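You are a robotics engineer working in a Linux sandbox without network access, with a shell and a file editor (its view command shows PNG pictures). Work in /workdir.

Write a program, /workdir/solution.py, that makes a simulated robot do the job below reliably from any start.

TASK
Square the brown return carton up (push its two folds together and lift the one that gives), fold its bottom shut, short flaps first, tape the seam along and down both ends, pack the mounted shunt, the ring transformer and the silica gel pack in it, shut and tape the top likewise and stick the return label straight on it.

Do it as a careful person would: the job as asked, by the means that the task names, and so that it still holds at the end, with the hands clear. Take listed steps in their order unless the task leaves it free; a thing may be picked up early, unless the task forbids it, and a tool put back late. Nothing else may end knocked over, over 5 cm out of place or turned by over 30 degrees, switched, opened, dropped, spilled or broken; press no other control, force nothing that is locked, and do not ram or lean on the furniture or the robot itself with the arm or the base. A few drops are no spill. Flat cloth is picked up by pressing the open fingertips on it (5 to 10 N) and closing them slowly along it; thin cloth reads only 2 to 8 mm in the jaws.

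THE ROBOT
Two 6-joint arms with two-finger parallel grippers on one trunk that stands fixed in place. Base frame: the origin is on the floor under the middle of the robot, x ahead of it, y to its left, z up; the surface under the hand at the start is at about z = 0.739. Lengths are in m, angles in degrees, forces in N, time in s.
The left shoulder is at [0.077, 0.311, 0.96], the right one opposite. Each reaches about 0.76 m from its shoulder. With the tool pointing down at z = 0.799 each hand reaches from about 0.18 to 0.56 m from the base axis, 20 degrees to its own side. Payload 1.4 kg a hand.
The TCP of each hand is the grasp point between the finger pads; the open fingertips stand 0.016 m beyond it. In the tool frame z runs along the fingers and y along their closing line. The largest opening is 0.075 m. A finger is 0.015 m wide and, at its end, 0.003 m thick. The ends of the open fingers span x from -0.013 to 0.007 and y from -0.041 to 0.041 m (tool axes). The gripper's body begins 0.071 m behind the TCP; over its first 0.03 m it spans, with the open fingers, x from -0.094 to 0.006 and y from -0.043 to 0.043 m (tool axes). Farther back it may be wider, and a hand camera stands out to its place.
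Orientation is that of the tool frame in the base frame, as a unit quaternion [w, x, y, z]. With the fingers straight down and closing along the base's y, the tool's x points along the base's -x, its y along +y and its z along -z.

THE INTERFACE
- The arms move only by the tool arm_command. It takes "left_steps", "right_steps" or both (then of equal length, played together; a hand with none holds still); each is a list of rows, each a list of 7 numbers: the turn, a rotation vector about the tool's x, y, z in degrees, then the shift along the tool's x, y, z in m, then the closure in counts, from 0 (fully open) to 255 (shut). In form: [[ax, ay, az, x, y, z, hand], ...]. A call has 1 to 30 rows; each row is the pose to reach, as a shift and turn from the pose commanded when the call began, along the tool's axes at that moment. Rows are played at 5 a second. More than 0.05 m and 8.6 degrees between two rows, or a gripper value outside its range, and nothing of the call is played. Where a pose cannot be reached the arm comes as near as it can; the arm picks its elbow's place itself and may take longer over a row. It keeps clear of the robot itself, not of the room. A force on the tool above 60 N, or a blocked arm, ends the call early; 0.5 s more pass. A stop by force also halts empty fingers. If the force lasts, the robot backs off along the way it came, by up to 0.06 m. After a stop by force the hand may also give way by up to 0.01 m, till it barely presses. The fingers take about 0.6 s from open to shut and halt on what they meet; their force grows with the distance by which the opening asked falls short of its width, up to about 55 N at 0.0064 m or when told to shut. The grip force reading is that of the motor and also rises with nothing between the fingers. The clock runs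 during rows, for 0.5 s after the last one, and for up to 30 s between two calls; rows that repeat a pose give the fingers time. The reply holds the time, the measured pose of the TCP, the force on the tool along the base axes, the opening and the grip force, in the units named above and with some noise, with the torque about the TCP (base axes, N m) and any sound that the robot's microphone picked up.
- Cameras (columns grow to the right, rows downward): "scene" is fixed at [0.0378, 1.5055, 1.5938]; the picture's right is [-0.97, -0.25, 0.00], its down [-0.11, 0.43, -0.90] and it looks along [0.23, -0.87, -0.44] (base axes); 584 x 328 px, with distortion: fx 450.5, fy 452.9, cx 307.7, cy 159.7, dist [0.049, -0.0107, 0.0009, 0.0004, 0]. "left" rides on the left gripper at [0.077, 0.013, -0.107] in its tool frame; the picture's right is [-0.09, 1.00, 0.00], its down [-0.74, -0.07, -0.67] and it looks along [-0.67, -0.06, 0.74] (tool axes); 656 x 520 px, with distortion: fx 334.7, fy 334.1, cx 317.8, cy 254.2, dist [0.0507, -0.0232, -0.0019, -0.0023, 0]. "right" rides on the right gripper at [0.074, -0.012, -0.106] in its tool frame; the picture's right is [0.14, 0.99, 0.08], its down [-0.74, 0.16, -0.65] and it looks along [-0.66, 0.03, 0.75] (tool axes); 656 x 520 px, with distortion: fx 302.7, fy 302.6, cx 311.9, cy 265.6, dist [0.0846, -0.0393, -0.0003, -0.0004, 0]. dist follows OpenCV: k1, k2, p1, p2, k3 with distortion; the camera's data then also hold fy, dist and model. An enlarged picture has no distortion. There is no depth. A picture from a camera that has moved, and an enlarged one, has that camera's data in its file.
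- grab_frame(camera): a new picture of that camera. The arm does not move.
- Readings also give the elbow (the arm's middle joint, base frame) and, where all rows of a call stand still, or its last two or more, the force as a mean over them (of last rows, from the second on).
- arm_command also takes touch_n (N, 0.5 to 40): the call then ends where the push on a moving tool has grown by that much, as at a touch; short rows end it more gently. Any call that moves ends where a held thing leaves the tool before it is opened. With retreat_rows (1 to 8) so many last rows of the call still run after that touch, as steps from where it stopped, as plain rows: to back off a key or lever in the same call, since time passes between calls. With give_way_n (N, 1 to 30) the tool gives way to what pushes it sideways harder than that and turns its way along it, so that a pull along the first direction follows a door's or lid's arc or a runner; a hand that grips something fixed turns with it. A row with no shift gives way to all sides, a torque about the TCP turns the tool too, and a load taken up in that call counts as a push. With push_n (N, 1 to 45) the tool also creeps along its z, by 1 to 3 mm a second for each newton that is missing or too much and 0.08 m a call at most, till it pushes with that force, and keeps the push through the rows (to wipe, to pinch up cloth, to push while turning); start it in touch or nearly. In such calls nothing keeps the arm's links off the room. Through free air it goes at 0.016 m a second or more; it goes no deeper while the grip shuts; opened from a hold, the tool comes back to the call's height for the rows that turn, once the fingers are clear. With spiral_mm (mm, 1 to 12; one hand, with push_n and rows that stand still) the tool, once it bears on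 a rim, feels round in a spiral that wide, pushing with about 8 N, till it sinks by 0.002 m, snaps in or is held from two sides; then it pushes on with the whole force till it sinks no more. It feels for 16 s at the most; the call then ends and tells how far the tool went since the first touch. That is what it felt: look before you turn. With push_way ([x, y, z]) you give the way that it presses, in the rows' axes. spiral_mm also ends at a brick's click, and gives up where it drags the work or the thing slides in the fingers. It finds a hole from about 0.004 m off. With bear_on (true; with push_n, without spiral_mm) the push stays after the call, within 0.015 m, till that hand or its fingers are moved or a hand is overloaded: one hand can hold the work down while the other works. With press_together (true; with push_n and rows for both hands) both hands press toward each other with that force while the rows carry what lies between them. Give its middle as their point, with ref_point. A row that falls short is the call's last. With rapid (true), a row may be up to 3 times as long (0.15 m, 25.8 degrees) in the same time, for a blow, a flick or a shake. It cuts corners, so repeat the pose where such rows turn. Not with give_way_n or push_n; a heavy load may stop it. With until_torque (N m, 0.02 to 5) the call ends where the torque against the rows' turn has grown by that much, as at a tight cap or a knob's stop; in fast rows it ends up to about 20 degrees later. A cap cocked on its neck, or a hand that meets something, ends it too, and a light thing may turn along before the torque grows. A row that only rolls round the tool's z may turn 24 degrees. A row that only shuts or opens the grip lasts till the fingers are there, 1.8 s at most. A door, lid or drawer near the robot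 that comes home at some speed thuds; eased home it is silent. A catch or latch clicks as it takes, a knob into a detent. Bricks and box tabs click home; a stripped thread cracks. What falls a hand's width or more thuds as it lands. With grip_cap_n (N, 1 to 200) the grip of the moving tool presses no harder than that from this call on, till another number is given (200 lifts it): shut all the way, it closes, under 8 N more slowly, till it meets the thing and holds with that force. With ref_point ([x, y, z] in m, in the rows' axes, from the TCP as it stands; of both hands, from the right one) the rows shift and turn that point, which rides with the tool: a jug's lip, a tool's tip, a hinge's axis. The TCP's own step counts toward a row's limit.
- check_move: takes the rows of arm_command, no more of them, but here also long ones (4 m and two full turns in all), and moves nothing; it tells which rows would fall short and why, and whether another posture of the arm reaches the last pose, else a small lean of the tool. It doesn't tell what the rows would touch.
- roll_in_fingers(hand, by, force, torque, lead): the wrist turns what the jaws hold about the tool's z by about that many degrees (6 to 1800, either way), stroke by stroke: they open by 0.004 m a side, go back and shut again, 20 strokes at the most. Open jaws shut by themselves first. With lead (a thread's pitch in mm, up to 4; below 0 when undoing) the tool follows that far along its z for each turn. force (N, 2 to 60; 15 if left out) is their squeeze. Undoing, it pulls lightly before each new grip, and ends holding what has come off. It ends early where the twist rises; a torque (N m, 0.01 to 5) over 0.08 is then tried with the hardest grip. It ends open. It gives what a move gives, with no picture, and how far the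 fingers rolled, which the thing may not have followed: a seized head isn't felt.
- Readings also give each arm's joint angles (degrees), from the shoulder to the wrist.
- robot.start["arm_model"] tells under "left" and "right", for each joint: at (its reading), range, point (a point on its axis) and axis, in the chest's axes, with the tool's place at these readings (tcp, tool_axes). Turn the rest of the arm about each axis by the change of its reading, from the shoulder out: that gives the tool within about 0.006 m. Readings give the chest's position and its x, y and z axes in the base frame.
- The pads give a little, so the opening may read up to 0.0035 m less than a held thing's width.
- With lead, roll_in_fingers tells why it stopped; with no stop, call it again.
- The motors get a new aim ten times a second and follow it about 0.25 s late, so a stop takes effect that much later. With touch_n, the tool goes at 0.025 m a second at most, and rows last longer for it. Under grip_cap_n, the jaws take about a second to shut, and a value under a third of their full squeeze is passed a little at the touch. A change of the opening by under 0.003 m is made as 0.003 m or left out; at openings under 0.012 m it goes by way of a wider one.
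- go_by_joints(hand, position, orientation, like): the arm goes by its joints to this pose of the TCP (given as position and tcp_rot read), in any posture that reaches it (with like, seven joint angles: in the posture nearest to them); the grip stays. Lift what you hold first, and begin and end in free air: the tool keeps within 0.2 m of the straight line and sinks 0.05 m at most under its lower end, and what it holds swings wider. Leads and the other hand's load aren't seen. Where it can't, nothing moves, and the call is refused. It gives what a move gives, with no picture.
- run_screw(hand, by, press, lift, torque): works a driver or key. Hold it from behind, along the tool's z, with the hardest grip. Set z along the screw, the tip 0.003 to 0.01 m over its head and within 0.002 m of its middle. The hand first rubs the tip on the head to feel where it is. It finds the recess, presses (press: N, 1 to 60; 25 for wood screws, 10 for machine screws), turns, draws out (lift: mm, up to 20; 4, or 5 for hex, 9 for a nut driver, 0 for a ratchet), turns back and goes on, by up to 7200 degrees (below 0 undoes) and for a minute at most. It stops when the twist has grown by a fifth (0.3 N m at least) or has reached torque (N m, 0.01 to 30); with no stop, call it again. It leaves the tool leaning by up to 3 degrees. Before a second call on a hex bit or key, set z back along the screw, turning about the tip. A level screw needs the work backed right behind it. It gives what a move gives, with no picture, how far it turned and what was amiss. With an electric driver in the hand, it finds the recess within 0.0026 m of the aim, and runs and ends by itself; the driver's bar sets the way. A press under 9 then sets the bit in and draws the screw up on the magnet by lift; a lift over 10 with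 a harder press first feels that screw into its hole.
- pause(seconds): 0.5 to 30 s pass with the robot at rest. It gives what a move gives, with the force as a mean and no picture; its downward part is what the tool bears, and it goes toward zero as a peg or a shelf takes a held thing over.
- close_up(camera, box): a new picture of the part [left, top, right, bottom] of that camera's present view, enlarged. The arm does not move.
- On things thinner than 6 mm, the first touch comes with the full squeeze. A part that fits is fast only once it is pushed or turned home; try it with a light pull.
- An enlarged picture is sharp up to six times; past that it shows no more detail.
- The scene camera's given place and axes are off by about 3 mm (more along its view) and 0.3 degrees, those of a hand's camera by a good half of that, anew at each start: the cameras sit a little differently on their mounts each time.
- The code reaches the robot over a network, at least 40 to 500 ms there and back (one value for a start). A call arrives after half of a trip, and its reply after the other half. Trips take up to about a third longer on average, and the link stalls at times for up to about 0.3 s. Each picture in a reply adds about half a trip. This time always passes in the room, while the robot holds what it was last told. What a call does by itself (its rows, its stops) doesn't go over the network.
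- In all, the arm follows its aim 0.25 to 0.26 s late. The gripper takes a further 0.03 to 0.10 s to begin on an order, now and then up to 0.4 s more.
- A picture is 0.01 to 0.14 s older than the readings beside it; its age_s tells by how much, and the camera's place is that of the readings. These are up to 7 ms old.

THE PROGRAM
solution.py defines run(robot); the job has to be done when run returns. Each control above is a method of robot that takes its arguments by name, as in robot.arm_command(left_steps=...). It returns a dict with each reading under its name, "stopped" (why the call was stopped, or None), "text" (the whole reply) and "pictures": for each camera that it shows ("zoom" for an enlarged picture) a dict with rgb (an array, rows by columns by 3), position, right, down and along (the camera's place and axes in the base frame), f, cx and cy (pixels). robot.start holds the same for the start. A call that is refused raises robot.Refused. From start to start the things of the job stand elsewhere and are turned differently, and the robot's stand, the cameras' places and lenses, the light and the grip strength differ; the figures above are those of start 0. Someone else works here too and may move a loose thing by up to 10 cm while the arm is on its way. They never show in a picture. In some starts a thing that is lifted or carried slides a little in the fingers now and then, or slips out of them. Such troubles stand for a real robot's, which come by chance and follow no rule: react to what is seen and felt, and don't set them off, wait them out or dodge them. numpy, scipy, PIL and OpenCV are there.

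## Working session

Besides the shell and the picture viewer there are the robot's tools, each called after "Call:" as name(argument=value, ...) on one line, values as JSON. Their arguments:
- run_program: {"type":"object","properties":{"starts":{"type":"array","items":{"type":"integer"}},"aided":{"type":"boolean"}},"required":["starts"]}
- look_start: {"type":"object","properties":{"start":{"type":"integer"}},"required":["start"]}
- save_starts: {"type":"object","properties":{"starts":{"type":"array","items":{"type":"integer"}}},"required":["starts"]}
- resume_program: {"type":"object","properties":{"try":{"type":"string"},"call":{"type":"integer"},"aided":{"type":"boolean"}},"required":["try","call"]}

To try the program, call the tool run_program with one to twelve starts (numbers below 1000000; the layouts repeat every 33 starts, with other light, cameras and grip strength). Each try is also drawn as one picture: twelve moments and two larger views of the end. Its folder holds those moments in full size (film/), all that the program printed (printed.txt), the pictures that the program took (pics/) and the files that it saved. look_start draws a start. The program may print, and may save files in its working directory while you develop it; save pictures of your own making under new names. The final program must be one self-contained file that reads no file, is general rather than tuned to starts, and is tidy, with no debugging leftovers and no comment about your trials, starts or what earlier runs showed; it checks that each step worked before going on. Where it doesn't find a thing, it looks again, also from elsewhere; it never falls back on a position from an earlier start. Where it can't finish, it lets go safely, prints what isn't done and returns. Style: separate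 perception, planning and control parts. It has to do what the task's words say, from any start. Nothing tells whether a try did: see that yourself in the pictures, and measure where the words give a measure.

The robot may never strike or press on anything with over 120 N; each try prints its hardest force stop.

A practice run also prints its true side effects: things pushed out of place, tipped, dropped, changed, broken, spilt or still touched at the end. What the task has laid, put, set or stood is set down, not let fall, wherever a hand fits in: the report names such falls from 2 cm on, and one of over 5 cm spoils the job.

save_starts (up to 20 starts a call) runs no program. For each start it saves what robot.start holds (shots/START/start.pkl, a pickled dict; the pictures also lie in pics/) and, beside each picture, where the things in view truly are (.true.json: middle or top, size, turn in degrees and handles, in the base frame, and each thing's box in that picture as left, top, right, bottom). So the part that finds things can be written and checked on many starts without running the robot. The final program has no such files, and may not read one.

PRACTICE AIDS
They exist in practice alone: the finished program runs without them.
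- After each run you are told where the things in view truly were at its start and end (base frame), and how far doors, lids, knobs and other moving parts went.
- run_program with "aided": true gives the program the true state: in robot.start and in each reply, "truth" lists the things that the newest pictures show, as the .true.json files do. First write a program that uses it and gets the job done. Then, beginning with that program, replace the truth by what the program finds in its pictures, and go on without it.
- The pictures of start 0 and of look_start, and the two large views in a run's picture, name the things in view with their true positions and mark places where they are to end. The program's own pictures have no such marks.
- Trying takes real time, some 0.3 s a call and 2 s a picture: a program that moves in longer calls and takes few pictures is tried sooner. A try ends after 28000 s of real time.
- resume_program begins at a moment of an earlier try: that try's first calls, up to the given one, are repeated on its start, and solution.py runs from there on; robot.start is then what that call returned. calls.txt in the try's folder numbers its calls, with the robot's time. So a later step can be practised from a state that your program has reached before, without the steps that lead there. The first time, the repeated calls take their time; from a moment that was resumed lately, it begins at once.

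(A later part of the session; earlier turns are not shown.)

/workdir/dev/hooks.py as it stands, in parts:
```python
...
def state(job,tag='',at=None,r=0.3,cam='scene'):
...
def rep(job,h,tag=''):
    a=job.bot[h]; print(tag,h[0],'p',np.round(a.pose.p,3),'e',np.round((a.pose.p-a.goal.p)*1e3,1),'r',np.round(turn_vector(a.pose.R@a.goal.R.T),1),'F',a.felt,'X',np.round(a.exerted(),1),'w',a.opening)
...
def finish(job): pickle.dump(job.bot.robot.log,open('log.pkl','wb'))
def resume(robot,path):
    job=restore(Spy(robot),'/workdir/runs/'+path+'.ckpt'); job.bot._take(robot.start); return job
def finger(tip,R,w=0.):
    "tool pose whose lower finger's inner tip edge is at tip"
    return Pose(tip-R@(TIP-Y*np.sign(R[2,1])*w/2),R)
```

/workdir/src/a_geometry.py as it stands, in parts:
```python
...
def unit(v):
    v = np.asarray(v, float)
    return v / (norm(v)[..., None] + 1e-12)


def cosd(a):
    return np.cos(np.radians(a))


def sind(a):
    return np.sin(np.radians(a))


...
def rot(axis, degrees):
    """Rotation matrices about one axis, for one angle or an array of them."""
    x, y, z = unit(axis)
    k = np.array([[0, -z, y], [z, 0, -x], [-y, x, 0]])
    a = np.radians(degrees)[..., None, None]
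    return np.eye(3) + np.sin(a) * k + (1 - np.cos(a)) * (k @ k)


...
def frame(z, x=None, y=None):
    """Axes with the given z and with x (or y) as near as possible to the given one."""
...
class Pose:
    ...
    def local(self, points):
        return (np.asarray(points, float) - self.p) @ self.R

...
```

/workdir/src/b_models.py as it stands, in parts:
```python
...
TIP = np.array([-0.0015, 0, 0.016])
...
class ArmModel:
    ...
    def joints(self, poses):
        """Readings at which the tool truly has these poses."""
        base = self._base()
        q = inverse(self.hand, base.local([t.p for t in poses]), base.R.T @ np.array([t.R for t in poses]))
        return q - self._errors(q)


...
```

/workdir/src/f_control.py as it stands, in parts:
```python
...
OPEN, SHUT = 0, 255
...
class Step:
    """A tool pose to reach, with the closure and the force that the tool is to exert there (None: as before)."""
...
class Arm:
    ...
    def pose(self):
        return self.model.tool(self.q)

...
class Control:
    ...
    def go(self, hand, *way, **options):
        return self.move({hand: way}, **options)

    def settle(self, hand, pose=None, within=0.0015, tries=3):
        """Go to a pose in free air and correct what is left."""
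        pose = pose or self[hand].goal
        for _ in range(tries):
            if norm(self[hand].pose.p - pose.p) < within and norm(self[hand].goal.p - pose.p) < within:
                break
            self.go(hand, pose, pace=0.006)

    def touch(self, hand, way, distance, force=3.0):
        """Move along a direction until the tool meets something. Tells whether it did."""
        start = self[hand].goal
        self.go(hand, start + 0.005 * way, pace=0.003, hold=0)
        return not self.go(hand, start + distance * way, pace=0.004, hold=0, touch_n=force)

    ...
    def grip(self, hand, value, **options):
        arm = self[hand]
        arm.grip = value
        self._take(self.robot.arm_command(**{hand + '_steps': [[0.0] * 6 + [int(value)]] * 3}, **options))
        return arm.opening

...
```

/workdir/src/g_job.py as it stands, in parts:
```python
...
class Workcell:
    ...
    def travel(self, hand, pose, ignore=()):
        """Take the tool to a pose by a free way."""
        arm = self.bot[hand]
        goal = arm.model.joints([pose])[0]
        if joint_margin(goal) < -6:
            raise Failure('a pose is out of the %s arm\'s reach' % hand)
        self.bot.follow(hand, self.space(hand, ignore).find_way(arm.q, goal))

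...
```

```bash
cd /workdir; cat src/f_control.py src/g_job.py; cat dev/hooks.py dev/e1.py dev/build.sh dev/show.sh dev/d.py
```

```text
# ======================================================================== control: soft arms in true coordinates

FRICTION_BAND = np.array([.32, 1.1, .72, .85, .72, .72])
JOINT_BIAS = np.array([0, .12, .12, .05, 0, 0])
OPEN, SHUT = 0, 255


def closure(opening):
    return int(np.clip(round(255 * (1 - opening / FULL_OPENING)), 0, 255))


class Step:
    """A tool pose to reach, with the closure and the force that the tool is to exert there (None: as before)."""

    def __init__(self, pose, grip=None, force=None):
        self.pose, self.grip, self.force = pose, grip, force


class Arm:
    """One arm's state: its readings, the pose it was told, and the true pose and force that this aims at."""

    def __init__(self, hand, model, reply):
        self.hand, self.model = hand, model
        self.read(reply)
        self.told, self.aim, self.grip = read_pose(reply, hand), self.q, closure(self.opening)
        self.force, self.spring, self.band = np.zeros(3), np.zeros(6), FRICTION_BAND.copy()
        self.bearing, self.load_balls = False, np.zeros((0, 4))

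    def read(self, reply):
        pose = read_pose(reply, self.hand)
        self.q = inverse(self.hand, pose.p, pose.R)
        self.opening, self.felt = reply[self.hand + '_grip_width'], np.array(reply[self.hand + '_force'])

    @property
    def pose(self):
        return self.model.tool(self.q)

    @property
    def goal(self):
        return self.model.tool(self.aim)

    def told_joints(self):
        return inverse(self.hand, self.told.p, self.told.R)

    def tool_balls(self):
        return np.vstack([gripper_balls(self.opening), self.load_balls])

    def balls(self):
        centres, radii = arm_balls(self.model, self.q[None], self.tool_balls())
        return centres[0], radii

    def joint_torques(self, q, force):
        p, _, points, axes = self.model.chain(q)
        return (np.cross(p[..., None, :] - points, force[..., None, :]) * axes).sum(-1)

    def exerted(self):
        """The force that the joints' springs put on the tool, friction included."""
        per_newton = self.joint_torques(np.tile(self.q, (3, 1)), np.eye(3)).T
        torque = np.radians(self.told_joints() - self.q + JOINT_BIAS) * JOINT_STIFFNESS
        scale = 1 / (self.band * JOINT_STIFFNESS)
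        return np.linalg.lstsq(per_newton * scale[:, None], torque * scale, rcond=None)[0]

    def sample(self, steps, counts):
        """Joint angles, closures and forces of the rows that lead through these steps."""
        poses, grips, forces, pose, grip, force = [], [], [], self.goal, self.grip, self.force
        for step, count in zip(steps, counts):
            grip = grip if step.grip is None else step.grip
            new_force = force if step.force is None else np.asarray(step.force, float)
            for share in np.arange(1, count + 1) / count:
                poses.append(pose.towards(step.pose, share))
                grips.append(grip)
                forces.append(force + share * (new_force - force))
            pose, force = step.pose, new_force
        q = self.model.joints(poses)
        if np.any((q < JOINT_LOW) | (q > JOINT_HIGH)):
            raise Failure('a pose is out of the %s arm\'s reach' % self.hand)
        return q, grips, np.array(forces)

    def lead(self, q, forces):
        """Joint angles to ask for, so that the arm gets to q against its friction and exerts these forces."""
        springs = np.degrees(self.joint_torques(q, forces) / JOINT_STIFFNESS)
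        at = self.aim if self.bearing else self.q
        slack = np.clip(self.told_joints() - self.spring - at + JOINT_BIAS, -self.band, self.band)
        asked = []
        for target in q:
            moves = np.abs(target - at) > 0.12
            slack = np.where(moves, self.band * np.sign(target - at), 0.75 * slack)
            at = np.where(moves, target, at)
            asked.append(at + slack - JOINT_BIAS)
        return np.clip(asked + springs, JOINT_LOW + 0.3, JOINT_HIGH - 0.3), springs


class Control:
    """Moves the arms and takes pictures."""

    def __init__(self, robot):
        self.robot, self.calibration = robot, Calibration(robot.start)
        self.arms = {h: Arm(h, self.calibration.arms[h], robot.start) for h in HANDS}
        self.hues = {}

    def __getitem__(self, hand):
        return self.arms[hand]

    def _take(self, reply):
        for arm in self.arms.values():
            arm.read(reply)
        return reply

    def _rows(self, asked, grips):
        """Tool poses for these joint angles, with more rows put in where a step would be too long."""
        rows, last = {h: [] for h in asked}, {h: self[h].told for h in asked}
        poses = {h: [Pose(p, R) for p, R in zip(*forward(h, q)[:2])] for h, q in asked.items()}
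        for k in range(len(next(iter(asked.values())))):
            parts = 1 + int(max(max(norm(poses[h][k].p - last[h].p) / 0.048, last[h].angle_to(poses[h][k]) / 8.3)
                                for h in asked))
            for h in asked:
                rows[h] += [(last[h].towards(poses[h][k], (j + 1) / parts), grips[h][k], k) for j in range(parts)]
                last[h] = poses[h][k]
        return rows

    def _play(self, plans, hold=1, **options):
        """Play rows of (joint angles, closures, forces) for one or both hands. Tells whether they ran to the end."""
        asked, springs, grips = {}, {}, {}
        for h, (q, grip, force) in plans.items():
            asked[h], springs[h] = self[h].lead(q, force)
            grips[h] = grip
        rows = {h: r + r[-1:] * hold for h, r in self._rows(asked, grips).items()}
        for first in range(0, len(next(iter(rows.values()))), 30):
            part = {h: r[first:first + 30] for h, r in rows.items()}
            steps = {h + '_steps': [[*map(float, turn_vector(self[h].told.R.T @ pose.R)),
                                     *map(float, self[h].told.local(pose.p)), int(grip)] for pose, grip, _ in r]
                     for h, r in part.items()}
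            reply = self._take(self.robot.arm_command(**steps, **options))
            for h, r in part.items():
                arm = self[h]
                pose, arm.grip, k = self._stop_place(arm, r, reply) if reply['stopped'] else r[-1]
                arm.told, arm.aim, arm.force, arm.spring = pose, plans[h][0][k], plans[h][2][k], springs[h][k]
                if reply['stopped']:
                    arm.aim, arm.force, arm.spring = arm.q, np.zeros(3), np.zeros(6)
            if reply['stopped']:
                return False
        return True

    @staticmethod
    def _stop_place(arm, rows, reply):
        """After a stop the robot keeps the point of the rows' line that is nearest to where the tool is."""
        found = re.search(r'row (\d+)', reply['stopped'])
        played = rows[:int(found.group(1))] if found else rows
        at, options = read_pose(reply, arm.hand).p, []
        for before, (pose, grip, k) in zip([arm.told] + [row[0] for row in played], played):
            line = pose.p - before.p
            share = np.clip((at - before.p) @ line / (line @ line + 1e-12), 0, 1)
            options.append((before.towards(pose, share), grip, k))
        return min(options[::-1], key=lambda option: norm(option[0].p - at))

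    def move(self, ways, pace=0.015, hold=1, **options):
        """Move in straight lines, `pace` metres a row. `ways` gives each hand equally many poses or steps."""
        ways = {h: [s if isinstance(s, Step) else Step(s) for s in way] for h, way in ways.items()}
        counts = []
        for h, way in ways.items():
            poses = [self[h].goal] + [s.pose for s in way]
            forces = list(itertools.accumulate([s.force for s in way], lambda a, b: a if b is None else b,
                                               initial=self[h].force))
            counts.append([max(norm(b.p - a.p) / pace, a.angle_to(b) / min(6, 300 * pace), norm(np.subtract(g, f)) / 2, 1)
                           for a, b, f, g in zip(poses, poses[1:], forces, forces[1:])])
        counts = np.ceil(np.max(counts, 0) - 1e-6).astype(int)
        return self._play({h: self[h].sample(way, counts) for h, way in ways.items()}, hold, **options)

    def go(self, hand, *way, **options):
        return self.move({hand: way}, **options)

    def settle(self, hand, pose=None, within=0.0015, tries=3):
        """Go to a pose in free air and correct what is left."""
        pose = pose or self[hand].goal
        for _ in range(tries):
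            if norm(self[hand].pose.p - pose.p) < within and norm(self[hand].goal.p - pose.p) < within:
                break
            self.go(hand, pose, pace=0.006)

    def touch(self, hand, way, distance, force=3.0):
        """Move along a direction until the tool meets something. Tells whether it did."""
        start = self[hand].goal
        self.go(hand, start + 0.005 * way, pace=0.003, hold=0)
        return not self.go(hand, start + distance * way, pace=0.004, hold=0, touch_n=force)

    def follow(self, hand, way):
        """Go along a way given by joint angles."""
        rows = []
        for a, b in zip(way, way[1:]):
            line = forward(hand, np.linspace(a, b, 9))
            length = norm(np.diff(line[0], axis=0)).sum()
            count = int(max(length / 0.036, norm(b - a) / 7.5)) + 1
            rows += list(np.linspace(a, b, count + 1)[1:])
        before = rows[-2] if len(rows) > 1 else way[0]
        rows[-1:] = [before + share * (rows[-1] - before) for share in (0.55, 0.87, 1)]
        arm = self[hand]
        arm.bearing = False
        if not self._play({hand: (np.array(rows), [arm.grip] * len(rows), np.tile(arm.force, (len(rows), 1)))}):
            raise Failure('the %s arm met something on its way' % hand)

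    def grip(self, hand, value, **options):
        arm = self[hand]
        arm.grip = value
        self._take(self.robot.arm_command(**{hand + '_steps': [[0.0] * 6 + [int(value)]] * 3}, **options))
        return arm.opening

    def pause(self, seconds=0.5):
        self._take(self.robot.pause(seconds=seconds))

    def look(self, camera, box=None):
        """A new picture, or an enlarged part of one, with the robot's own parts marked as hidden."""
        if box is None:
            picture = self.robot.grab_frame(camera=camera)['pictures'][camera]
        else:
            picture = self.robot.close_up(camera=camera, box=[int(c) for c in box])['pictures']['zoom']
        return self.view(camera, picture, box is not None)

    def view(self, camera, picture, enlarged=False):
        joints, given = None, camera_pose(picture)
        if camera == 'scene':
            pose = self.calibration.camera(camera) * self.calibration.scene_given.inverse() * given
        else:
            arm = self[camera]
            tool = read_pose_of(arm) if enlarged else given * arm.model.mount.inverse()
            joints = inverse(camera, tool.p, tool.R)
            pose = self.calibration.camera(camera, joints) * (tool * arm.model.mount).inverse() * given
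        view = View(camera, picture, pose, joints)
        for hand, arm in self.arms.items():
            if hand == camera:
                for hull in gripper_hulls(arm.opening):
                    view.hide(arm.model.tool(joints)(hull))
            else:
                view.hide_balls(*arm.balls())
        view.balance(*self.hues.get(camera, ()))
        return view


def read_pose_of(arm):
    return Pose(*forward(arm.hand, arm.q)[:2])


# ======================================================================== the job

DOWN = frame(-Z, x=-X)


class Workcell:
    """The robot, with what it knows of the things around it."""

    def __init__(self, robot):
        self.bot = Control(robot)
        self.table = 0.74
        self.things = {'beyond reach': Boxes.between([.68, -1, .7], [1.2, 1, 1.03])}
        self.carton = None

    def space(self, hand, ignore=(), opening=None, alone=False):
        arm = self.bot[hand]
        obstacles = sum((b for name, b in self.things.items() if name not in ignore), Boxes())
        if 'table' not in ignore:
            obstacles += Boxes.between([-1, -2, 0], [2, 2, self.table])
        balls = arm.tool_balls() if opening is None else np.vstack([gripper_balls(opening), arm.load_balls])
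        return Space(arm.model, balls, obstacles, None if alone else self.bot[OTHER[hand]].balls())

    def travel(self, hand, pose, ignore=()):
        """Take the tool to a pose by a free way."""
        arm = self.bot[hand]
        goal = arm.model.joints([pose])[0]
        if joint_margin(goal) < -6:
            raise Failure('a pose is out of the %s arm\'s reach' % hand)
        self.bot.follow(hand, self.space(hand, ignore).find_way(arm.q, goal))

    def rest(self, hand):
        self.travel(hand, Pose([0.26, 0.42 * SIDE[hand], 1.0], rot(Z, 20 * SIDE[hand]) @ DOWN))

    def outlooks(self, hand, target, distances, lowest=35, count=1500, margin=0.04, tilt=14):
        """Tool poses, and their joint angles, from which this hand's camera has a point in its free view."""
        rng, arm, poses = np.random.default_rng(1), self.bot[hand], []
        to_tool = arm.model.mount.inverse()
        for _ in range(count):
            way = rot(Z, rng.uniform(0, 360)) @ rot(Y, -rng.uniform(lowest, 90)) @ X
            axes = frame(-way, x=rng.normal(size=3)) @ rot(X, -float(tilt))
            poses.append(Pose(target + rng.uniform(*distances) * way, axes) * to_tool)
        q = arm.model.joints(poses)
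        good = np.flatnonzero(joint_margin(q) > 6)
        good = good[self.space(hand).clearance(q[good]) > margin]
        return [poses[k] for k in good], q[good]

    def calibrate(self, views=7):
        """Find the arms' and cameras' errors from pictures of the flat carton in many postures."""
        calibration = self.bot.calibration
        for hand in HANDS:
            self.rest(OTHER[hand])
            self.bot.grip(hand, SHUT)
            poses, q = self.outlooks(hand, self.carton([0.075, 0, 0.01]), (0.3, 0.4))
            chosen = [int(np.argmin(norm(q - self.bot[hand].q)))]
            while len(chosen) < views:
                chosen.append(int(np.argmax(norm((q[:, None] - q[chosen]) * [2, 1.5, 1.5, 1, 1, .6]).min(1))))
            for n in range(views):
                k = min(chosen, key=lambda k: norm(q[k] - self.bot[hand].q))
                chosen.remove(k)
                self.travel(hand, self.bot[hand].model.tool(q[k]))
                view = self.bot.look(hand)
                wide = not any(s[0] == hand for s in calibration.sightings)
                spread, reaches = ([.01] * 3 + [3.5] * 3, (60, 15, 4)) if wide else ([.008] * 3 + [2] * 3, (35, 10, 4))
                if calibration.sight(view, self.carton, spread, reaches):
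                    self.carton, misfit = calibration.solve(self.carton)
                    self.bot.hues.setdefault(hand, (view.grey, view.tint))
                    print('CAL', hand, np.round(misfit, 1), self.carton.p)
        self.table = self.carton.p[2] - CARD / 2


# ---- dev hooks
import pickle, io, os, time
np.set_printoptions(precision=4,suppress=True,linewidth=170)
class Spy:
    def __init__(s,robot):
        s.r=robot; s.start=robot.start; s.Refused=robot.Refused; s.truth={}; s.fresh={}; s.n=0; s.log=[]; s.time=0; s.note(robot.start)
    def note(s,o):
        if o.get('truth') is not None and o.get('pictures'):
            s.fresh={t['name'].replace('brown return carton ',''):t for t in o['truth']}; s.truth.update(s.fresh)
        s.time=o.get('time',s.time)
        for k in o:
            if k not in('text','pictures','truth','stopped') and not k.startswith(('left_','right_','chest','time','arm_model','taken')) and 'allow a turn' not in k and 'of its own' not in k: print('NOTE',s.n,k,str(o[k])[:150])
        if o.get('stopped') and 'as was asked' not in o['stopped'] and 'changed by as much' not in o['stopped']: print('STOP',s.n,o['stopped'][:150])
        return o
    def __getattr__(s,k):
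        f=getattr(s.r,k)
        def g(**kw):
            s.n+=1; o=s.note(f(**kw)); s.log.append((s.n,k,kw,{a:b for a,b in o.items() if a not in('pictures','truth')})); return o
        return g
class _P(pickle.Pickler):
    def persistent_id(s,o):
        if isinstance(o,Spy): return '@robot'
        if isinstance(o,type) and globals().get(o.__name__) is o and o.__module__==Spy.__module__: return o.__name__
def checkpoint(job,name):
    spy=job.bot.robot; job.bot.pause(0.5)
    with open(name+'.ckpt','wb') as f: _P(f).dump((job,spy.truth,spy.n,spy.scene))
    print('CHECKPOINT',name,'call',spy.n,'t',spy.time)
def restore(spy,path):
    class U(pickle.Unpickler):
        def persistent_load(s,k): return spy if k=='@robot' else globals()[k]
    job,truth,spy.n,spy.scene=U(io.BytesIO(path) if isinstance(path,bytes) else open(path,'rb')).load(); spy.truth={**truth,**spy.truth}; return job
def true_boxes(job):
    for k,t in job.bot.robot.truth.items():
        if k in('mounted shunt','ring transformer','silica gel pack','red tape gun','label feeder'):
            job.things[k]=Boxes(t['centre'],rot(Z,t['yaw']),np.array(t['size'])/2)
def true_carton(spy):
    T=spy.truth['brown return carton']; return Pose(T['centre'],rot(Z,T['yaw']))
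def state(job,tag='',at=None,r=0.3,cam='scene'):
    spy=job.bot.robot
    if cam=='scene':
        c=spy.scene; v=View('scene',c,camera_pose(c)); p=np.array(spy.truth['brown return carton']['centre'])+[0,-0.03,0.07] if at is None else np.array(at)
        u,w=v.project(p); k=min(291,c['f']/v.depth(p)*r); u=np.clip(u,k,583-k); w=np.clip(w,k*.56,327-k*.56)
        spy.close_up(camera='scene',box=[int(a) for a in(max(0,u-k),max(0,w-k*.56),min(583,u+k),min(327,w+k*.56))])
    else: spy.grab_frame(camera=cam)
    T=spy.fresh.get('brown return carton',{})
    print('STATE',tag,T.get('centre'),T.get('yaw'),T.get('tilt'),' '.join(k.split()[0][0].upper()+k.split()[1][0]+'=%.1f'%v['now'] for k,v in sorted(spy.fresh.items(),key=lambda kv:kv[0].split()[::-1][-2:]) if 'now' in v))
def rep(job,h,tag=''):
    a=job.bot[h]; print(tag,h[0],'p',np.round(a.pose.p,3),'e',np.round((a.pose.p-a.goal.p)*1e3,1),'r',np.round(turn_vector(a.pose.R@a.goal.R.T),1),'F',a.felt,'X',np.round(a.exerted(),1),'w',a.opening)
def begin(robot):
    spy=Spy(robot); spy.scene=robot.start['pictures']['scene']; job=Workcell(spy); true_boxes(job)
    job.carton=true_carton(spy); job.table=job.carton.p[2]-.002; job.things['carton']=carton_panels(2).at(job.carton); return job
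def finish(job): pickle.dump(job.bot.robot.log,open('log.pkl','wb'))
def resume(robot,path):
    job=restore(Spy(robot),'/workdir/runs/'+path+'.ckpt'); job.bot._take(robot.start); return job
def finger(tip,R,w=0.):
    "tool pose whose lower finger's inner tip edge is at tip"
    return Pose(tip-R@(TIP-Y*np.sign(R[2,1])*w/2),R)
def run(robot):
    job=resume(robot,'019_start9/cal'); b=job.bot; C=job.carton; ex,ey=C.R[:,0],C.R[:,1]
    def tool(d,el): return rot(ex,10.)@frame(d*cosd(el)-Z*sind(el),x=-ey)
    RL=tool(ex,75); RR=tool(-ex,62); b.grip('right',OPEN)
    L=finger(C([-.117,-.072,-.002]),RL); R=finger(C([.272,-.075,.002]),RR,.075)
    job.travel('left',L+Z*.04); b.go('left',L+Z*.012,pace=.006); b.touch('left',-Z,.03); rep(job,'left'); print('tip',C.local(b['left'].pose(TIP)))
    L=b['left'].pose; b['left'].bearing=True; b.go('left',Step(L,force=-12*Z))
    job.travel('right',R+Z*.04); b.go('right',R,pace=.006); b.settle('right'); rep(job,'right')
    R=R-ex*.024; b.go('right',R,pace=.004); rep(job,'right'); state(job,'in',cam='right'); b['right'].bearing=True
    b.go('right',Step(R+Z*.01,force=-3*ex),pace=.003); rep(job,'right'); state(job,'lift',cam='right')
    for f in (7,11,15,19):
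        b.move({'left':[Step(L,force=ex*f*.7-Z*12)],'right':[Step(R+Z*.01,force=-ex*f)]}); rep(job,'left'); rep(job,'right'); state(job,f)
    state(job,cam='right'); state(job,cam='left'); finish(job)
#!/bin/bash
cd /workdir; cat src/*.py > solution.py; for f in "$@"; do cat $f >> solution.py; done; python3 -m py_compile solution.py && echo built
#!/bin/bash
# show.sh cols scale [pattern]: montage of the last run's pictures
cd /workdir; rm -f dev/m.png; d=$(ls -d runs/* | tail -1); python3 dev/mont.py dev/m.png ${1:-4} ${2:-0.7} $(ls $d/pics/*.png | grep -v 000_ | grep -E "${3:-.}")
import sys,glob,json,pickle,time
from PIL import Image
exec(''.join(open(f).read() for f in sorted(glob.glob('/workdir/src/*.py'))))
np.set_printoptions(precision=4,suppress=True,linewidth=170)
def load(f):
    c=json.load(open(f[:-4]+'.json')); c['rgb']=np.array(Image.open(f).convert('RGB')); return c
def view(f):
    c=load(f); return View('scene',c,camera_pose(c))
def save(im,f='/workdir/dev/m.png'): Image.fromarray(im).save(f)
def truth(n):
    T={}
    for f in glob.glob(f'/workdir/shots/{n}/pics/*.true.json'):
        d=json.load(open(f)); d=d.get('things',d) if isinstance(d,dict) else d
        for t in d: T[t['name'].replace('brown return carton ','')]=t
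    return T
def mont(ims,cols,sc=1):
    ims=[cv2.resize(i,None,fx=sc,fy=sc,interpolation=cv2.INTER_AREA if sc<1 else cv2.INTER_CUBIC) for i in ims]
    h=max(i.shape[0] for i in ims);w=max(i.shape[1] for i in ims); M=np.zeros((-(-len(ims)//cols)*h,cols*w,3),np.uint8)
    for k,i in enumerate(ims): r,c=divmod(k,cols); M[r*h:r*h+i.shape[0],c*w:c*w+i.shape[1]]=i
    save(M)
```

View /workdir/start0/pics/000_scene.png

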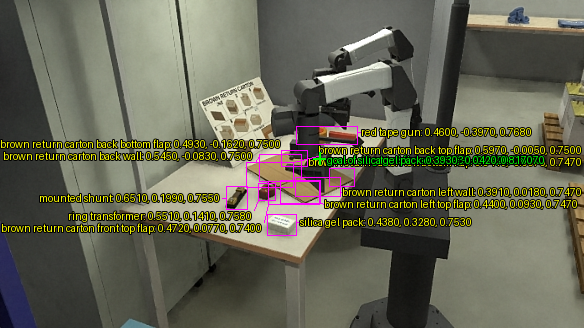

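```bash
cd /workdir; cat runs/020_start9/printed.txt | tail -50; ls runs/020_start9 runs/020_start9/pics; cat shots/9/pics/000_scene.true.json | head -150
```

```text
NOTE 43 stopped in row 4 (left hand) the force on the tool changed by as much as was asked; the commanded pose now lies on the row's line, as far along as the tool got
 l p [0.396 0.225 0.762] e [0. 0. 0.] r [0. 0. 0.] F [-0.1  0.2  3.8] X [ 0.1 -0.2 -2.5] w 0.0
tip [-0.1172 -0.0718  0.001 ]
 r p [ 0.448 -0.141  0.779] e [-1.  -1.7 -0.1] r [-0.6 -0.   0.6] F [ 0.7 -1.2  3.5] X [0.7 1.2 0.4] w 0.0746
 r p [ 0.448 -0.136  0.778] e [  2.9 -20.9  -1.7] r [-3.5 -0.  -0.6] F [ 0.6 -5.4  5.1] X [ 0.9  6.8 -5.9] w 0.0749
STATE in [0.489, 0.125, 0.747] -80.0 0 Bb=0.0 Fb=0.0 Lb=0.0 Rb=-0.0 Bt=0.0 Ft=0.0 Lt=0.0 Bw=178.0 Lw=2.0 Rw=2.0
 r p [ 0.44  -0.117  0.782] e [-5.4 -1.2 -7.6] r [-1.7  0.6  1.4] F [-1.2 -1.8 -3.6] X [-0.2  1.5  6. ] w 0.0749
STATE lift [0.49, 0.132, 0.748] -81.0 0 Bb=0.0 Fb=0.0 Lb=0.0 Rb=0.0 Bt=0.0 Ft=0.0 Lt=0.0 Bw=178.0 Lw=2.0 Rw=2.0
 l p [0.396 0.224 0.762] e [-0.5 -1.4 -0.6] r [-0.1  0.1 -0.1] F [-1.6  4.8  9.6] X [  0.7  -4.3 -11.1] w 0.0
 r p [ 0.439 -0.115  0.782] e [-6.2  0.3 -7.5] r [-1.6  0.7  1.3] F [-0.4 -5.9 -2.4] X [-0.6  5.3  5.6] w 0.0749
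NOTE 55 2.60 times; it has an f, cx and cy of its own 
STATE 7 [0.49, 0.132, 0.748] -81.0 0 Bb=0.0 Fb=0.0 Lb=0.0 Rb=0.0 Bt=0.0 Ft=0.0 Lt=0.0 Bw=178.0 Lw=2.0 Rw=2.0
 l p [0.396 0.223 0.762] e [-0.4 -2.3 -0.5] r [-0.2  0.1 -0.2] F [-1.9  7.1 10. ] X [  1.1  -6.9 -10.7] w 0.0
 r p [ 0.439 -0.114  0.782] e [-6.5  1.6 -7.4] r [-1.3  0.9  1.2] F [ 0.1 -8.3 -1.8] X [-1.2  9.   5.1] w 0.0749
NOTE 57 2.60 times; it has an f, cx and cy of its own 
STATE 11 [0.49, 0.132, 0.748] -81.0 0 Bb=0.0 Fb=0.0 Lb=0.0 Rb=0.0 Bt=0.0 Ft=0.0 Lt=0.0 Bw=178.0 Lw=2.0 Rw=2.0
 l p [0.396 0.222 0.762] e [-0.2 -2.9 -0.4] r [-0.3 -0.1 -0.3] F [-0.8  8.5  9.5] X [  1.4  -9.4 -10.2] w 0.0
 r p [ 0.439 -0.113  0.782] e [-6.9  2.8 -7.1] r [-1.1  0.9  1.4] F [  0.9 -10.5  -1.4] X [-1.9 12.7  5.1] w 0.0749
NOTE 59 2.60 times; it has an f, cx and cy of its own 
STATE 15 [0.49, 0.132, 0.748] -81.0 0 Bb=0.0 Fb=0.0 Lb=0.0 Rb=0.0 Bt=0.0 Ft=0.0 Lt=0.0 Bw=178.0 Lw=2.0 Rw=2.0
 l p [0.396 0.222 0.762] e [-0.  -3.4 -0. ] r [-0.4 -0.1 -0.3] F [-0.5 11.7 10.7] X [  1.9 -12.1 -10.3] w 0.0
 r p [ 0.438 -0.111  0.782] e [-7.5  4.  -6.9] r [-1.   0.9  1.4] F [  1.4 -13.4  -1.6] X [-2.6 16.3  5.4] w 0.0749
NOTE 61 2.60 times; it has an f, cx and cy of its own 
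STATE 19 [0.49, 0.132, 0.748] -81.0 0 Bb=0.0 Fb=0.0 Lb=0.0 Rb=0.0 Bt=0.0 Ft=0.0 Lt=0.0 Bw=178.0 Lw=2.0 Rw=2.0
STATE  [0.49, 0.132, 0.748] -81.0 0 Bb=0.0 Fb=0.0 Lb=0.0 Rb=0.0 Bt=0.0 Ft=0.0 Lt=0.0 Bw=178.0 Lw=2.0 Rw=2.0
STATE  [0.49, 0.132, 0.748] -81.0 0 Bb=0.0 Fb=0.0 Lb=0.0 Rb=0.0 Bt=0.0 Ft=0.0 Lt=0.0 Bw=178.0 Lw=2.0 Rw=2.0
runs/020_start9:
calls.txt
film
film.png
log.pkl
pics
printed.txt
solution.py

runs/020_start9/pics:
069_right.json
069_right.png
071_right.json
071_right.png
073_zoom.json
073_zoom.png
075_zoom.json
075_zoom.png
078_zoom.json
078_zoom.png
080_zoom.json
080_zoom.png
081_right.json
081_right.png
082_left.json
082_left.png
{"time_s": 0.0, "things": [{"name": "brown return carton", "centre": [0.489, 0.125, 0.747], "size": [0.22, 0.111, 0.004], "yaw": -80.0, "tilt": 0, "foot_top_z": [0.746, 0.749], "box": [284, 225, 330, 231]}, {"name": "mounted shunt", "centre": [0.491, 0.417, 0.76], "size": [0.116, 0.033, 0.029], "yaw": -88.0, "tilt": 0, "foot_top_z": [0.746, 0.775], "box": [252, 254, 287, 305]}, {"name": "brown return carton inside", "top": [0.441, 0.117, 0.824], "size": [0.208, 0.138], "yaw": -80.0}, {"name": "ring transformer", "centre": [0.707, 0.185, 0.764], "size": [0.056, 0.072, 0.037], "yaw": -98.0, "tilt": 0, "foot_top_z": [0.746, 0.783], "box": [213, 185, 242, 208]}, {"name": "silica gel pack", "centre": [0.705, 0.329, 0.761], "size": [0.09, 0.055, 0.03], "yaw": 49.0, "tilt": 0, "foot_top_z": [0.746, 0.776], "box": [177, 214, 222, 246]}, {"name": "return label", "centre": [0.583, -0.429, 0.821], "size": [0.076, 0.114, 0.0], "yaw": -127.0, "tilt": 0, "foot_top_z": [0.82, 0.822], "box": [311, 104, 340, 116]}, {"name": "brown return carton back bottom flap", "centre": [0.423, -0.038, 0.757], "handles": [[0.4, -0.079, 0.757]], "moves": "turns", "axis":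 [0.17, -0.99, 0.0], "pivot": [0.46, -0.032, 0.757], "now": 0.0, "shut_open": [90.0, 0.0], "box": [333, 159, 361, 196]}, {"name": "brown return carton left bottom flap", "centre": [0.395, 0.145, 0.754], "handles": [[0.37, 0.116, 0.755]], "moves": "turns", "axis": [0.17, -0.98, 0.03], "pivot": [0.432, 0.151, 0.754], "now": 0.0, "shut_open": [90.0, 0.0], "box": [328, 194, 360, 231]}, {"name": "brown return carton front bottom flap", "centre": [0.397, 0.109, 0.747], "handles": [[0.362, 0.139, 0.747]], "moves": "turns", "axis": [-0.17, 0.99, 0.0], "pivot": [0.435, 0.116, 0.747], "now": 0.0, "shut_open": [90.0, 0.0], "box": [330, 193, 361, 233]}, {"name": "brown return carton back wall", "centre": [0.515, -0.022, 0.757], "moves": "turns", "axis": [-0.99, -0.17, 0.0], "pivot": [0.534, -0.131, 0.755], "now": 178.0, "shut_open": [90.0, 0.0], "box": [293, 156, 336, 194]}, {"name": "brown return carton left wall", "centre": [0.483, 0.16, 0.754], "moves": "turns", "axis": [-0.99, -0.17, 0.0], "pivot": [0.496, 0.086, 0.755], "now": 2.0, "shut_open": [90.0, 0.0], "box": [285, 191, 332, 229]}, {"name": "brown return carton left top flap", "centre": [0.572, 0.175, 0.754], "handles": [[0.601, 0.181, 0.754]], "moves": "turns", "axis": [-0.17, 0.98, -0.03], "pivot": [0.534, 0.169, 0.754], "now": 0.0, "shut_open": [90.0, 0.0], "box": [255, 189, 294, 225]}, {"name": "brown return carton back top flap", "centre": [0.608, -0.006, 0.757], "handles": [[0.637, -0.001, 0.757]], "moves": "turns", "axis": [-0.17, 0.99, 0.0], "pivot": [0.57, -0.013, 0.757], "now": 0.0, "shut_open": [90.0, 0.0], "box": [267, 155, 303, 191]}, {"name": "brown return carton front top flap", "centre": [0.582, 0.142, 0.747], "handles": [[0.611, 0.147, 0.747]], "moves": "turns", "axis": [0.17, -0.99, 0.0], "pivot": [0.544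, 0.135, 0.747], "now": 0.0, "shut_open": [90.0, 0.0], "box": [254, 189, 288, 226]}, {"name": "red tape gun", "centre": [0.594, -0.266, 0.775], "size": [0.307, 0.125, 0.058], "yaw": -14.0, "tilt": 0, "foot_top_z": [0.746, 0.804], "handles": [[0.499, -0.259, 0.775]], "box": [286, 117, 355, 147]}]}
```

```bash
cd /workdir; for r in 010 011 012 013 014 015; do echo == $r; grep -v NOTE runs/${r}_start9/printed.txt | cut -c1-190 | tail -14; done
```

```text
== 010
  File "solution.py", line 141, in run
    b.joints('left',tcp(tl+Z*0.12,RL,0),RL); b.joints('right',tcp(tr+Z*0.12,RR),RR); b.setgrip('left',255)
                                             ~~~~~~~~^^^^^^^^^^^^^^^^^^^^^^^^^^^^^^
  File "solution.py", line 100, in joints
    o=s.note(s.r.go_by_joints(hand=h,position=[float(v) for v in p],orientation=R2quat(R))); s.cmd[h]=(np.array(p,float),R); return o
             ~~~~~~~~~~~~~~~~^^^^^^^^^^^^^^^^^^^^^^^^^^^^^^^^^^^^^^^^^^^^^^^^^^^^^^^^^^^^^
           ~~~~~~~~~~~~^^
Refused: it found no way there; nothing moved
== 011
STATE in [0.489, 0.125, 0.747] -80.0 0 {'Bb': 0.0, 'Bt': 0.0, 'bw': 178.0, 'Fb': 0.0, 'Ft': 0.0, 'Lb': 0.0, 'Lt': 0.0, 'lw': 2.0}
 left t 19.9 p [0.436  0.261  0.7544] err mm [-7.3 27.  10.6] rot [-0.   3.1  3.6] F [-8.4 16.3 14. ] w 0.0
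 right t 19.9 p [ 0.4899 -0.0981  0.7882] err mm [ -3.   -5.2 -13.7] rot [-1.8  0.7  0.1] F [ 2.6 -0.3 -1.7] w 0.0749
STATE 15 [0.49, 0.141, 0.747] -82.0 0 {'Bb': 0.0, 'Bt': 0.0, 'bw': 178.0, 'Fb': 0.0, 'Lb': 0.0, 'Lt': 0.0, 'lw': 2.0, 'Rb': -0.0, 'Rt': -0.0, 'rw': 2.0}
 left t 22.2 p [0.436  0.261  0.7544] err mm [-7.3 27.  10.6] rot [-0.   3.1  3.6] F [-8.1 16.5 14.5] w 0.0
 right t 22.2 p [ 0.4854 -0.0759  0.8262] err mm [ -3.6  -4.9 -18.2] rot [-0.9  1.2  0.2] F [-0.1 -0.5 -3.1] w 0.0749
STATE 35 [0.49, 0.142, 0.747] -82.0 0 {'Bb': 0.0, 'Bt': 0.0, 'bw': 178.0, 'Fb': 0.0, 'Lb': 0.0, 'Lt': 0.0, 'lw': 2.0, 'Rb': -0.0, 'Rt': -0.0, 'rw': 2.0}
 left t 25.3 p [0.436  0.261  0.7545] err mm [-7.3 27.  10.7] rot [-0.   3.1  3.6] F [-7.3 17.2 13.9] w 0.0
 right t 25.3 p [ 0.4769 -0.0315  0.863 ] err mm [ -4.6  -3.1 -18.9] rot [-0.3  1.8  0.7] F [ 0.5 -0.7 -3.7] w 0.0749
STATE 60 [0.49, 0.142, 0.747] -82.0 0 {'Bb': 0.0, 'Bt': 0.0, 'bw': 178.0, 'Fb': 0.0, 'Lb': 0.0, 'Lt': 0.0, 'lw': 2.0, 'Rb': -0.0, 'Rt': -0.0, 'rw': 2.0}
 left t 28.4 p [0.436  0.261  0.7545] err mm [-7.3 27.  10.7] rot [-0.   3.1  3.6] F [-8.2 17.8 15.4] w 0.0
 right t 28.4 p [0.4699 0.0315 0.8992] err mm [-0.8 -1.7  1.5] rot [ 0.6 -0.3  0.9] F [-4.5 -2.9 -1.1] w 0.0749
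STATE 90 [0.49, 0.142, 0.747] -82.0 0 {'Bb': 0.0, 'Bt': 0.0, 'bw': 178.0, 'Fb': 0.0, 'Ft': 0.0, 'Lb': 0.0, 'Lt': 0.0, 'lw': 2.0, 'Rb': -0.0, 'rw': 2.0}
STATE released [0.49, 0.142, 0.747] -82.0 0 {'Bb': 0.0, 'Bt': 0.0, 'bw': 178.0, 'Fb': 0.0, 'Lb': 0.0, 'Lt': 0.0, 'lw': 2.0, 'Rb': -0.0, 'Rt': -0.0, 'rw': 2.0}
== 012
-2 51.4 [0.24 1.5  1.39 1.03 0.93 0.77] [-1.76 -0.5  -0.61 -0.97 -1.07 -1.23] [-0.7  0.  -3.7]
-2 52.4 [0.3  1.36 1.17 0.84 1.01 0.64] [-1.7  -0.64 -0.83 -1.16 -0.99 -1.36] [-0.4 -0.4 -2.2]
-2 53.3 [0.3  1.36 1.17 0.84 1.01 0.64] [-1.7  -0.64 -0.83 -1.16 -0.99 -1.36] [-1.  -0.3 -2.2]
-1.5 54.2 [0.01 0.92 0.68 0.26 0.54 0.19] [-1.49 -0.58 -0.82 -1.24 -0.96 -1.31] [-0.5 -0.1 -1.9]
-1 55.2 [-0.4   0.44  0.19 -0.18 -0.03 -0.31] [-1.4  -0.56 -0.81 -1.18 -1.03 -1.31] [ 0.6 -0.8 -1.9]
-0.5 56.1 [-0.22 -0.04 -0.27 -0.65 -0.29 -0.7 ] [-0.72 -0.54 -0.77 -1.15 -0.79 -1.2 ] [ 0.8 -1.   0.3]
0 57.1 [-0.43 -0.48 -0.79 -0.82 -0.81 -0.9 ] [-0.43 -0.48 -0.79 -0.82 -0.81 -0.9 ] [ 1.1 -0.2  1.1]
0.5 58.0 [-0.17 -1.01 -0.73 -1.11 -0.43 -0.8 ] [ 0.33 -0.51 -0.23 -0.61  0.07 -0.3 ] [ 0.1 -0.7  1.4]
1 59.0 [-0.44 -1.2  -0.73 -0.94 -0.75 -0.6 ] [ 0.56 -0.2   0.27  0.06  0.25  0.4 ] [-0.3 -1.   2.2]
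2 60.0 [-0.22 -0.98 -0.32 -1.35 -0.65 -0.62] [1.78 1.02 1.68 0.65 1.35 1.38] [-0.3 -0.9  0.7]
pause [-0.3  -0.98 -0.35 -0.5  -0.84 -0.58]
pause [-0.3  -0.98 -0.35 -0.5  -0.84 -0.58]
pause [-0.3  -0.98 -0.35 -0.5  -0.84 -0.58]
pause [-0.3  -0.98 -0.35 -0.5  -0.84 -0.58]
== 013
STATE in [0.489, 0.125, 0.747] -80.0 0 {'Bb': 0.0, 'Bt': 0.0, 'bw': 178.0, 'Fb': 0.0, 'Ft': 0.0, 'Lb': 0.0, 'Lt': 0.0, 'lw': 2.0}
 l t 25.3 p [0.4466 0.238  0.755 ] e [ 2.9  2.9 -2.1] r [ 0.  -0.2  0.7] F [-0.9  2.1  3.5] w 0.0
 r t 25.3 p [ 0.4937 -0.1084  0.8155] e [  0.  -16.5  -6. ] r [-3.2  1.  -2.6] F [ 0.7 -2.5 -3.5] w 0.0749
STATE 15 [0.491, 0.126, 0.756] -79.0 4 {'Bb': 0.0, 'Bt': 0.0, 'bw': 178.0, 'Fb': 0.0, 'Lb': 0.0, 'Lt': 0.0, 'lw': 2.0, 'Rb': -0.0, 'Rt': -0.0, 'rw': 2.0}
 l t 27.6 p [0.4466 0.2381 0.755 ] e [ 2.9  3.  -2.1] r [ 0.  -0.2  0.7] F [-0.5  3.1  4. ] w 0.0
 r t 27.6 p [ 0.4968 -0.0996  0.8517] e [  7.  -29.5  -9.6] r [-5.9  0.1 -4. ] F [ 0.9 -4.9 -2.9] w 0.0749
STATE 35 [0.492, 0.128, 0.767] -78.0 10 {'Bb': 0.0, 'Bt': 0.0, 'bw': 178.0, 'Fb': 0.0, 'Lb': 0.0, 'Lt': 0.0, 'lw': 2.0, 'Rb': -0.0, 'Rt': -0.0, 'rw': 2.0}
 l t 30.9 p [0.4469 0.239  0.7551] e [ 3.2  3.9 -2. ] r [ 0.  -0.1  1.3] F [-0.8  2.8  3.4] w 0.0
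 r t 30.9 p [ 0.5044 -0.084   0.8802] e [ 22.1 -56.6 -15.3] r [-10.3  -1.8  -6.6] F [  0.2 -11.3  -0.5] w 0.0749
STATE 60 [0.495, 0.132, 0.777] -77.0 15 {'Bb': 0.0, 'Bt': 0.0, 'bw': 178.0, 'Fb': -0.0, 'Lb': 0.0, 'Lt': 0.0, 'lw': 2.0, 'Rb': -0.0, 'Rt': -0.0, 'rw': 2.0}
 l t 34.3 p [0.4601 0.2629 0.7557] e [16.4 27.8 -1.4] r [ 3.1 -2.4  4.7] F [-2.5  9.3  7.2] w 0.0
 r t 34.3 p [ 0.5163 -0.0444  0.9032] e [ 44.8 -78.5  -4. ] r [-12.9  -5.6  -9.4] F [ -4.3 -17.1   3. ] w 0.0749
STATE 90 [0.509, 0.161, 0.785] -77.0 20 {'Bb': 0.0, 'Bt': 0.0, 'bw': 178.0, 'Fb': -0.0, 'Lb': 0.0, 'Lt': 0.0, 'lw': 2.0, 'Rb': -0.0, 'Rt': -0.0, 'rw': 2.0}
STATE released [0.501, 0.15, 0.747] -82.0 0 {'Bb': 0.3, 'bw': 178.0, 'Fb': -0.0, 'Ft': -0.0, 'Lb': 0.2, 'Lt': 0.2, 'lw': 2.0, 'Rb': 0.1, 'Rt': 0.1, 'rw': 2.0}
== 014
 r t 26.5 p [ 0.4649 -0.1383  0.7707] e [ 0.1 13.2  4.3] r [ 2.4 -0.4  0.7] F [ 0.2 -0.8 -0.9] w 0.0
STATE 6 [0.492, 0.134, 0.747] -82.0 0 {'Bb': 0.0, 'Bt': 0.0, 'bw': 178.0, 'Fb': 0.0, 'Ft': 0.0, 'Lb': 0.0, 'Lt': 0.0, 'lw': 2.0, 'Rb': -0.0}
 l t 28.7 p [0.3923 0.2305 0.7623] e [-1.6 10.6 -0.4] r [2.5 0.4 0.4] F [-1.9 12.   5.6] w 0.0
 r t 28.7 p [ 0.4616 -0.1307  0.7734] e [-3.2 20.8  7. ] r [4.1 0.2 1.3] F [ 1.7 -5.  -0.8] w 0.0
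STATE 12 [0.495, 0.141, 0.747] -81.0 0 {'Bb': 0.0, 'Bt': 0.0, 'bw': 178.0, 'Fb': 0.0, 'Ft': 0.0, 'Lb': 0.0, 'Lt': 0.0, 'lw': 2.0, 'Rb': -0.0}
 l t 30.8 p [0.3928 0.2287 0.7624] e [-1.1  8.8 -0.3] r [2.3 0.3 0.3] F [-5.2 17.2  5. ] w 0.0
 r t 30.8 p [ 0.4608 -0.1291  0.7739] e [-4.  22.4  7.5] r [4.3 0.4 1.4] F [  0.  -10.4  -1.4] w 0.0
STATE 18 [0.495, 0.141, 0.747] -81.0 0 {'Bb': 0.0, 'Bt': 0.0, 'bw': 178.0, 'Fb': 0.0, 'Ft': 0.0, 'Lb': 0.0, 'Lt': 0.0, 'lw': 2.0, 'Rb': -0.0}
 l t 32.9 p [0.4235 0.1403 0.7807] e [ 29.6 -79.6  18. ] r [-16.5  -6.8  -5.3] F [-1.2  0.5  0. ] w 0.0
 r t 32.9 p [ 0.4374 -0.0873  0.7966] e [-27.4  64.2  20.2] r [11.8  4.1  5.6] F [ 0.1  1.2 -2.8] w 0.0
STATE 0.01 [0.531, 0.064, 0.747] -72.0 0 {'Bb': -0.2, 'Bt': 0.0, 'bw': 178.0, 'Fb': 0.0, 'Ft': 0.0, 'Lb': 0.2, 'Lt': 0.0, 'lw': 2.0, 'Rb': -0.0}
 l t 35.7 p [0.4239 0.135  0.7828] e [ 30.  -84.9  20.1] r [-18.3  -6.8  -5.4] F [-0.6 -0.3 -0.1] w 0.0
 r t 35.7 p [ 0.4356 -0.086   0.8182] e [-29.2  65.5  21.8] r [12.5  4.5  5.4] F [ 0.2  0.4 -2.7] w 0.0
STATE 0.03 [0.531, 0.064, 0.747] -72.0 0 {'Bb': -0.2, 'Bt': 0.0, 'bw': 178.0, 'Fb': 0.0, 'Ft': 0.0, 'Lb': 0.2, 'Lt': 0.0, 'lw': 2.0, 'Rb': -0.0}
== 015
 r t 26.3 p [ 0.4533 -0.1049  0.7942] e [ 2.7  3.7 -1.5] r [-0.3  0.  -0.7] F [ 0.4 -0.5 -3.4] w 0.0749
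STATE lift [0.49, 0.129, 0.747] -81.0 0 {'Bb': 0.0, 'Bt': 0.0, 'bw': 178.0, 'Fb': 0.0, 'Ft': 0.0, 'Lb': 0.0, 'Lt': 0.0, 'lw': 2.0, 'Rb': -0.0, 'rw': 2.0}
 l t 28.4 p [0.391  0.2336 0.7588] e [-0.5 -1.7 -0.8] r [-0.1  0.2 -0.4] F [-3.9  4.  10.5] w 0.0
 r t 28.4 p [ 0.4453 -0.089   0.7993] e [-5.3 19.6  3.6] r [3.3 1.4 0.8] F [-0.4 -0.5 -1.8] w 0.0749
STATE 7 [0.491, 0.13, 0.747] -81.0 0 {'Bb': 0.0, 'Bt': 0.0, 'bw': 178.0, 'Fb': 0.0, 'Ft': 0.0, 'Lb': 0.0, 'Lt': 0.0, 'lw': 2.0, 'Rb': -0.0, 'rw': 2.0}
 l t 30.4 p [0.3911 0.2327 0.7593] e [-0.4 -2.6 -0.3] r [-0.2  0.2 -0.4] F [-3.7  6.5 10.3] w 0.0
 r t 30.4 p [ 0.4398 -0.0711  0.8049] e [-10.8  37.5   9.2] r [6.8 2.1 1.9] F [-0.2  0.  -0.9] w 0.0749
STATE 11 [0.491, 0.13, 0.747] -81.0 0 {'Bb': 0.0, 'Bt': 0.0, 'bw': 178.0, 'Fb': 0.0, 'Ft': 0.0, 'Lb': 0.0, 'Lt': 0.0, 'lw': 2.0, 'Rb': -0.0, 'rw': 2.0}
 l t 32.5 p [0.3913 0.2321 0.759 ] e [-0.2 -3.2 -0.6] r [-0.3  0.2 -0.4] F [-4.   8.9 10.8] w 0.0
 r t 32.5 p [ 0.4325 -0.0558  0.8104] e [-18.1  52.8  14.7] r [9.6 3.1 3.4] F [ 0.  -1.  -1.3] w 0.0749
STATE 15 [0.491, 0.13, 0.747] -81.0 0 {'Bb': 0.0, 'Bt': 0.0, 'bw': 178.0, 'Fb': 0.0, 'Ft': 0.0, 'Lb': 0.0, 'Lt': 0.0, 'lw': 2.0, 'Rb': -0.0, 'rw': 2.0}
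 l t 34.4 p [0.3917 0.2315 0.7595] e [ 0.2 -3.8 -0.1] r [-0.4 -0.1 -0.4] F [-2.9 12.1  9.9] w 0.0
 r t 34.4 p [ 0.426  -0.0415  0.8174] e [-24.6  67.1  21.7] r [12.9  4.3  4.6] F [-1.3 -1.2 -0.8] w 0.0749
STATE 19 [0.491, 0.13, 0.747] -81.0 0 {'Bb': 0.0, 'Bt': 0.0, 'bw': 178.0, 'Fb': 0.0, 'Ft': 0.0, 'Lb': 0.0, 'Lt': 0.0, 'lw': 2.0, 'Rb': -0.0, 'rw': 2.0}
```

```bash
cd /workdir; cat > dev/e1.py <<'EOF'
def run(robot):
    job=resume(robot,'019_start9/cal'); b=job.bot; C=job.carton; ex,ey=C.R[:,0],C.R[:,1]
    RL=frame(ey*cosd(60)-Z*sind(60),x=ex); RR=frame(-ex*cosd(32)-Z*sind(32),x=-ey); b.grip('right',OPEN)
    for R_ in (RL,RL@rot(Z,180.)): print(b['left'].model.joints([finger(C([.02,-.14,.01]),R_)]))
    L=finger(C([.02,-.142,.0085]),RL); R=finger(C([.270,-.04,.003]),RR,.075)
    job.travel('left',L+Z*.04); b.go('left',L,pace=.006); b.settle('left'); rep(job,'left'); state(job,'l0',cam='left')
    b.go('left',L+ey*.014,pace=.003); rep(job,'left'); state(job,'l1',cam='left')
    b.touch('left',unit(-Z+.4*ey),.03); rep(job,'left'); print('tip',C.local(b['left'].pose(TIP)))
    L=b['left'].pose; b['left'].bearing=True; b.go('left',Step(L,force=-8*Z)); state(job,'l2',cam='left')
    job.travel('right',R+Z*.04); b.go('right',R,pace=.006); b.settle('right'); rep(job,'right')
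    R=R-ex*.016; b.go('right',R,pace=.004); rep(job,'right'); state(job,'in',cam='right')
    for th in (10,20,35,50,70,90):
        b.go('right',R+Z*.15*(sind(th)-sind(2))-ex*(.15*(1-cosd(th))+.003),pace=.005); rep(job,'right'); state(job,th,r=.25)
    finish(job)
EOF
dev/build.sh dev/hooks.py dev/e1.py
```

```text
built
```

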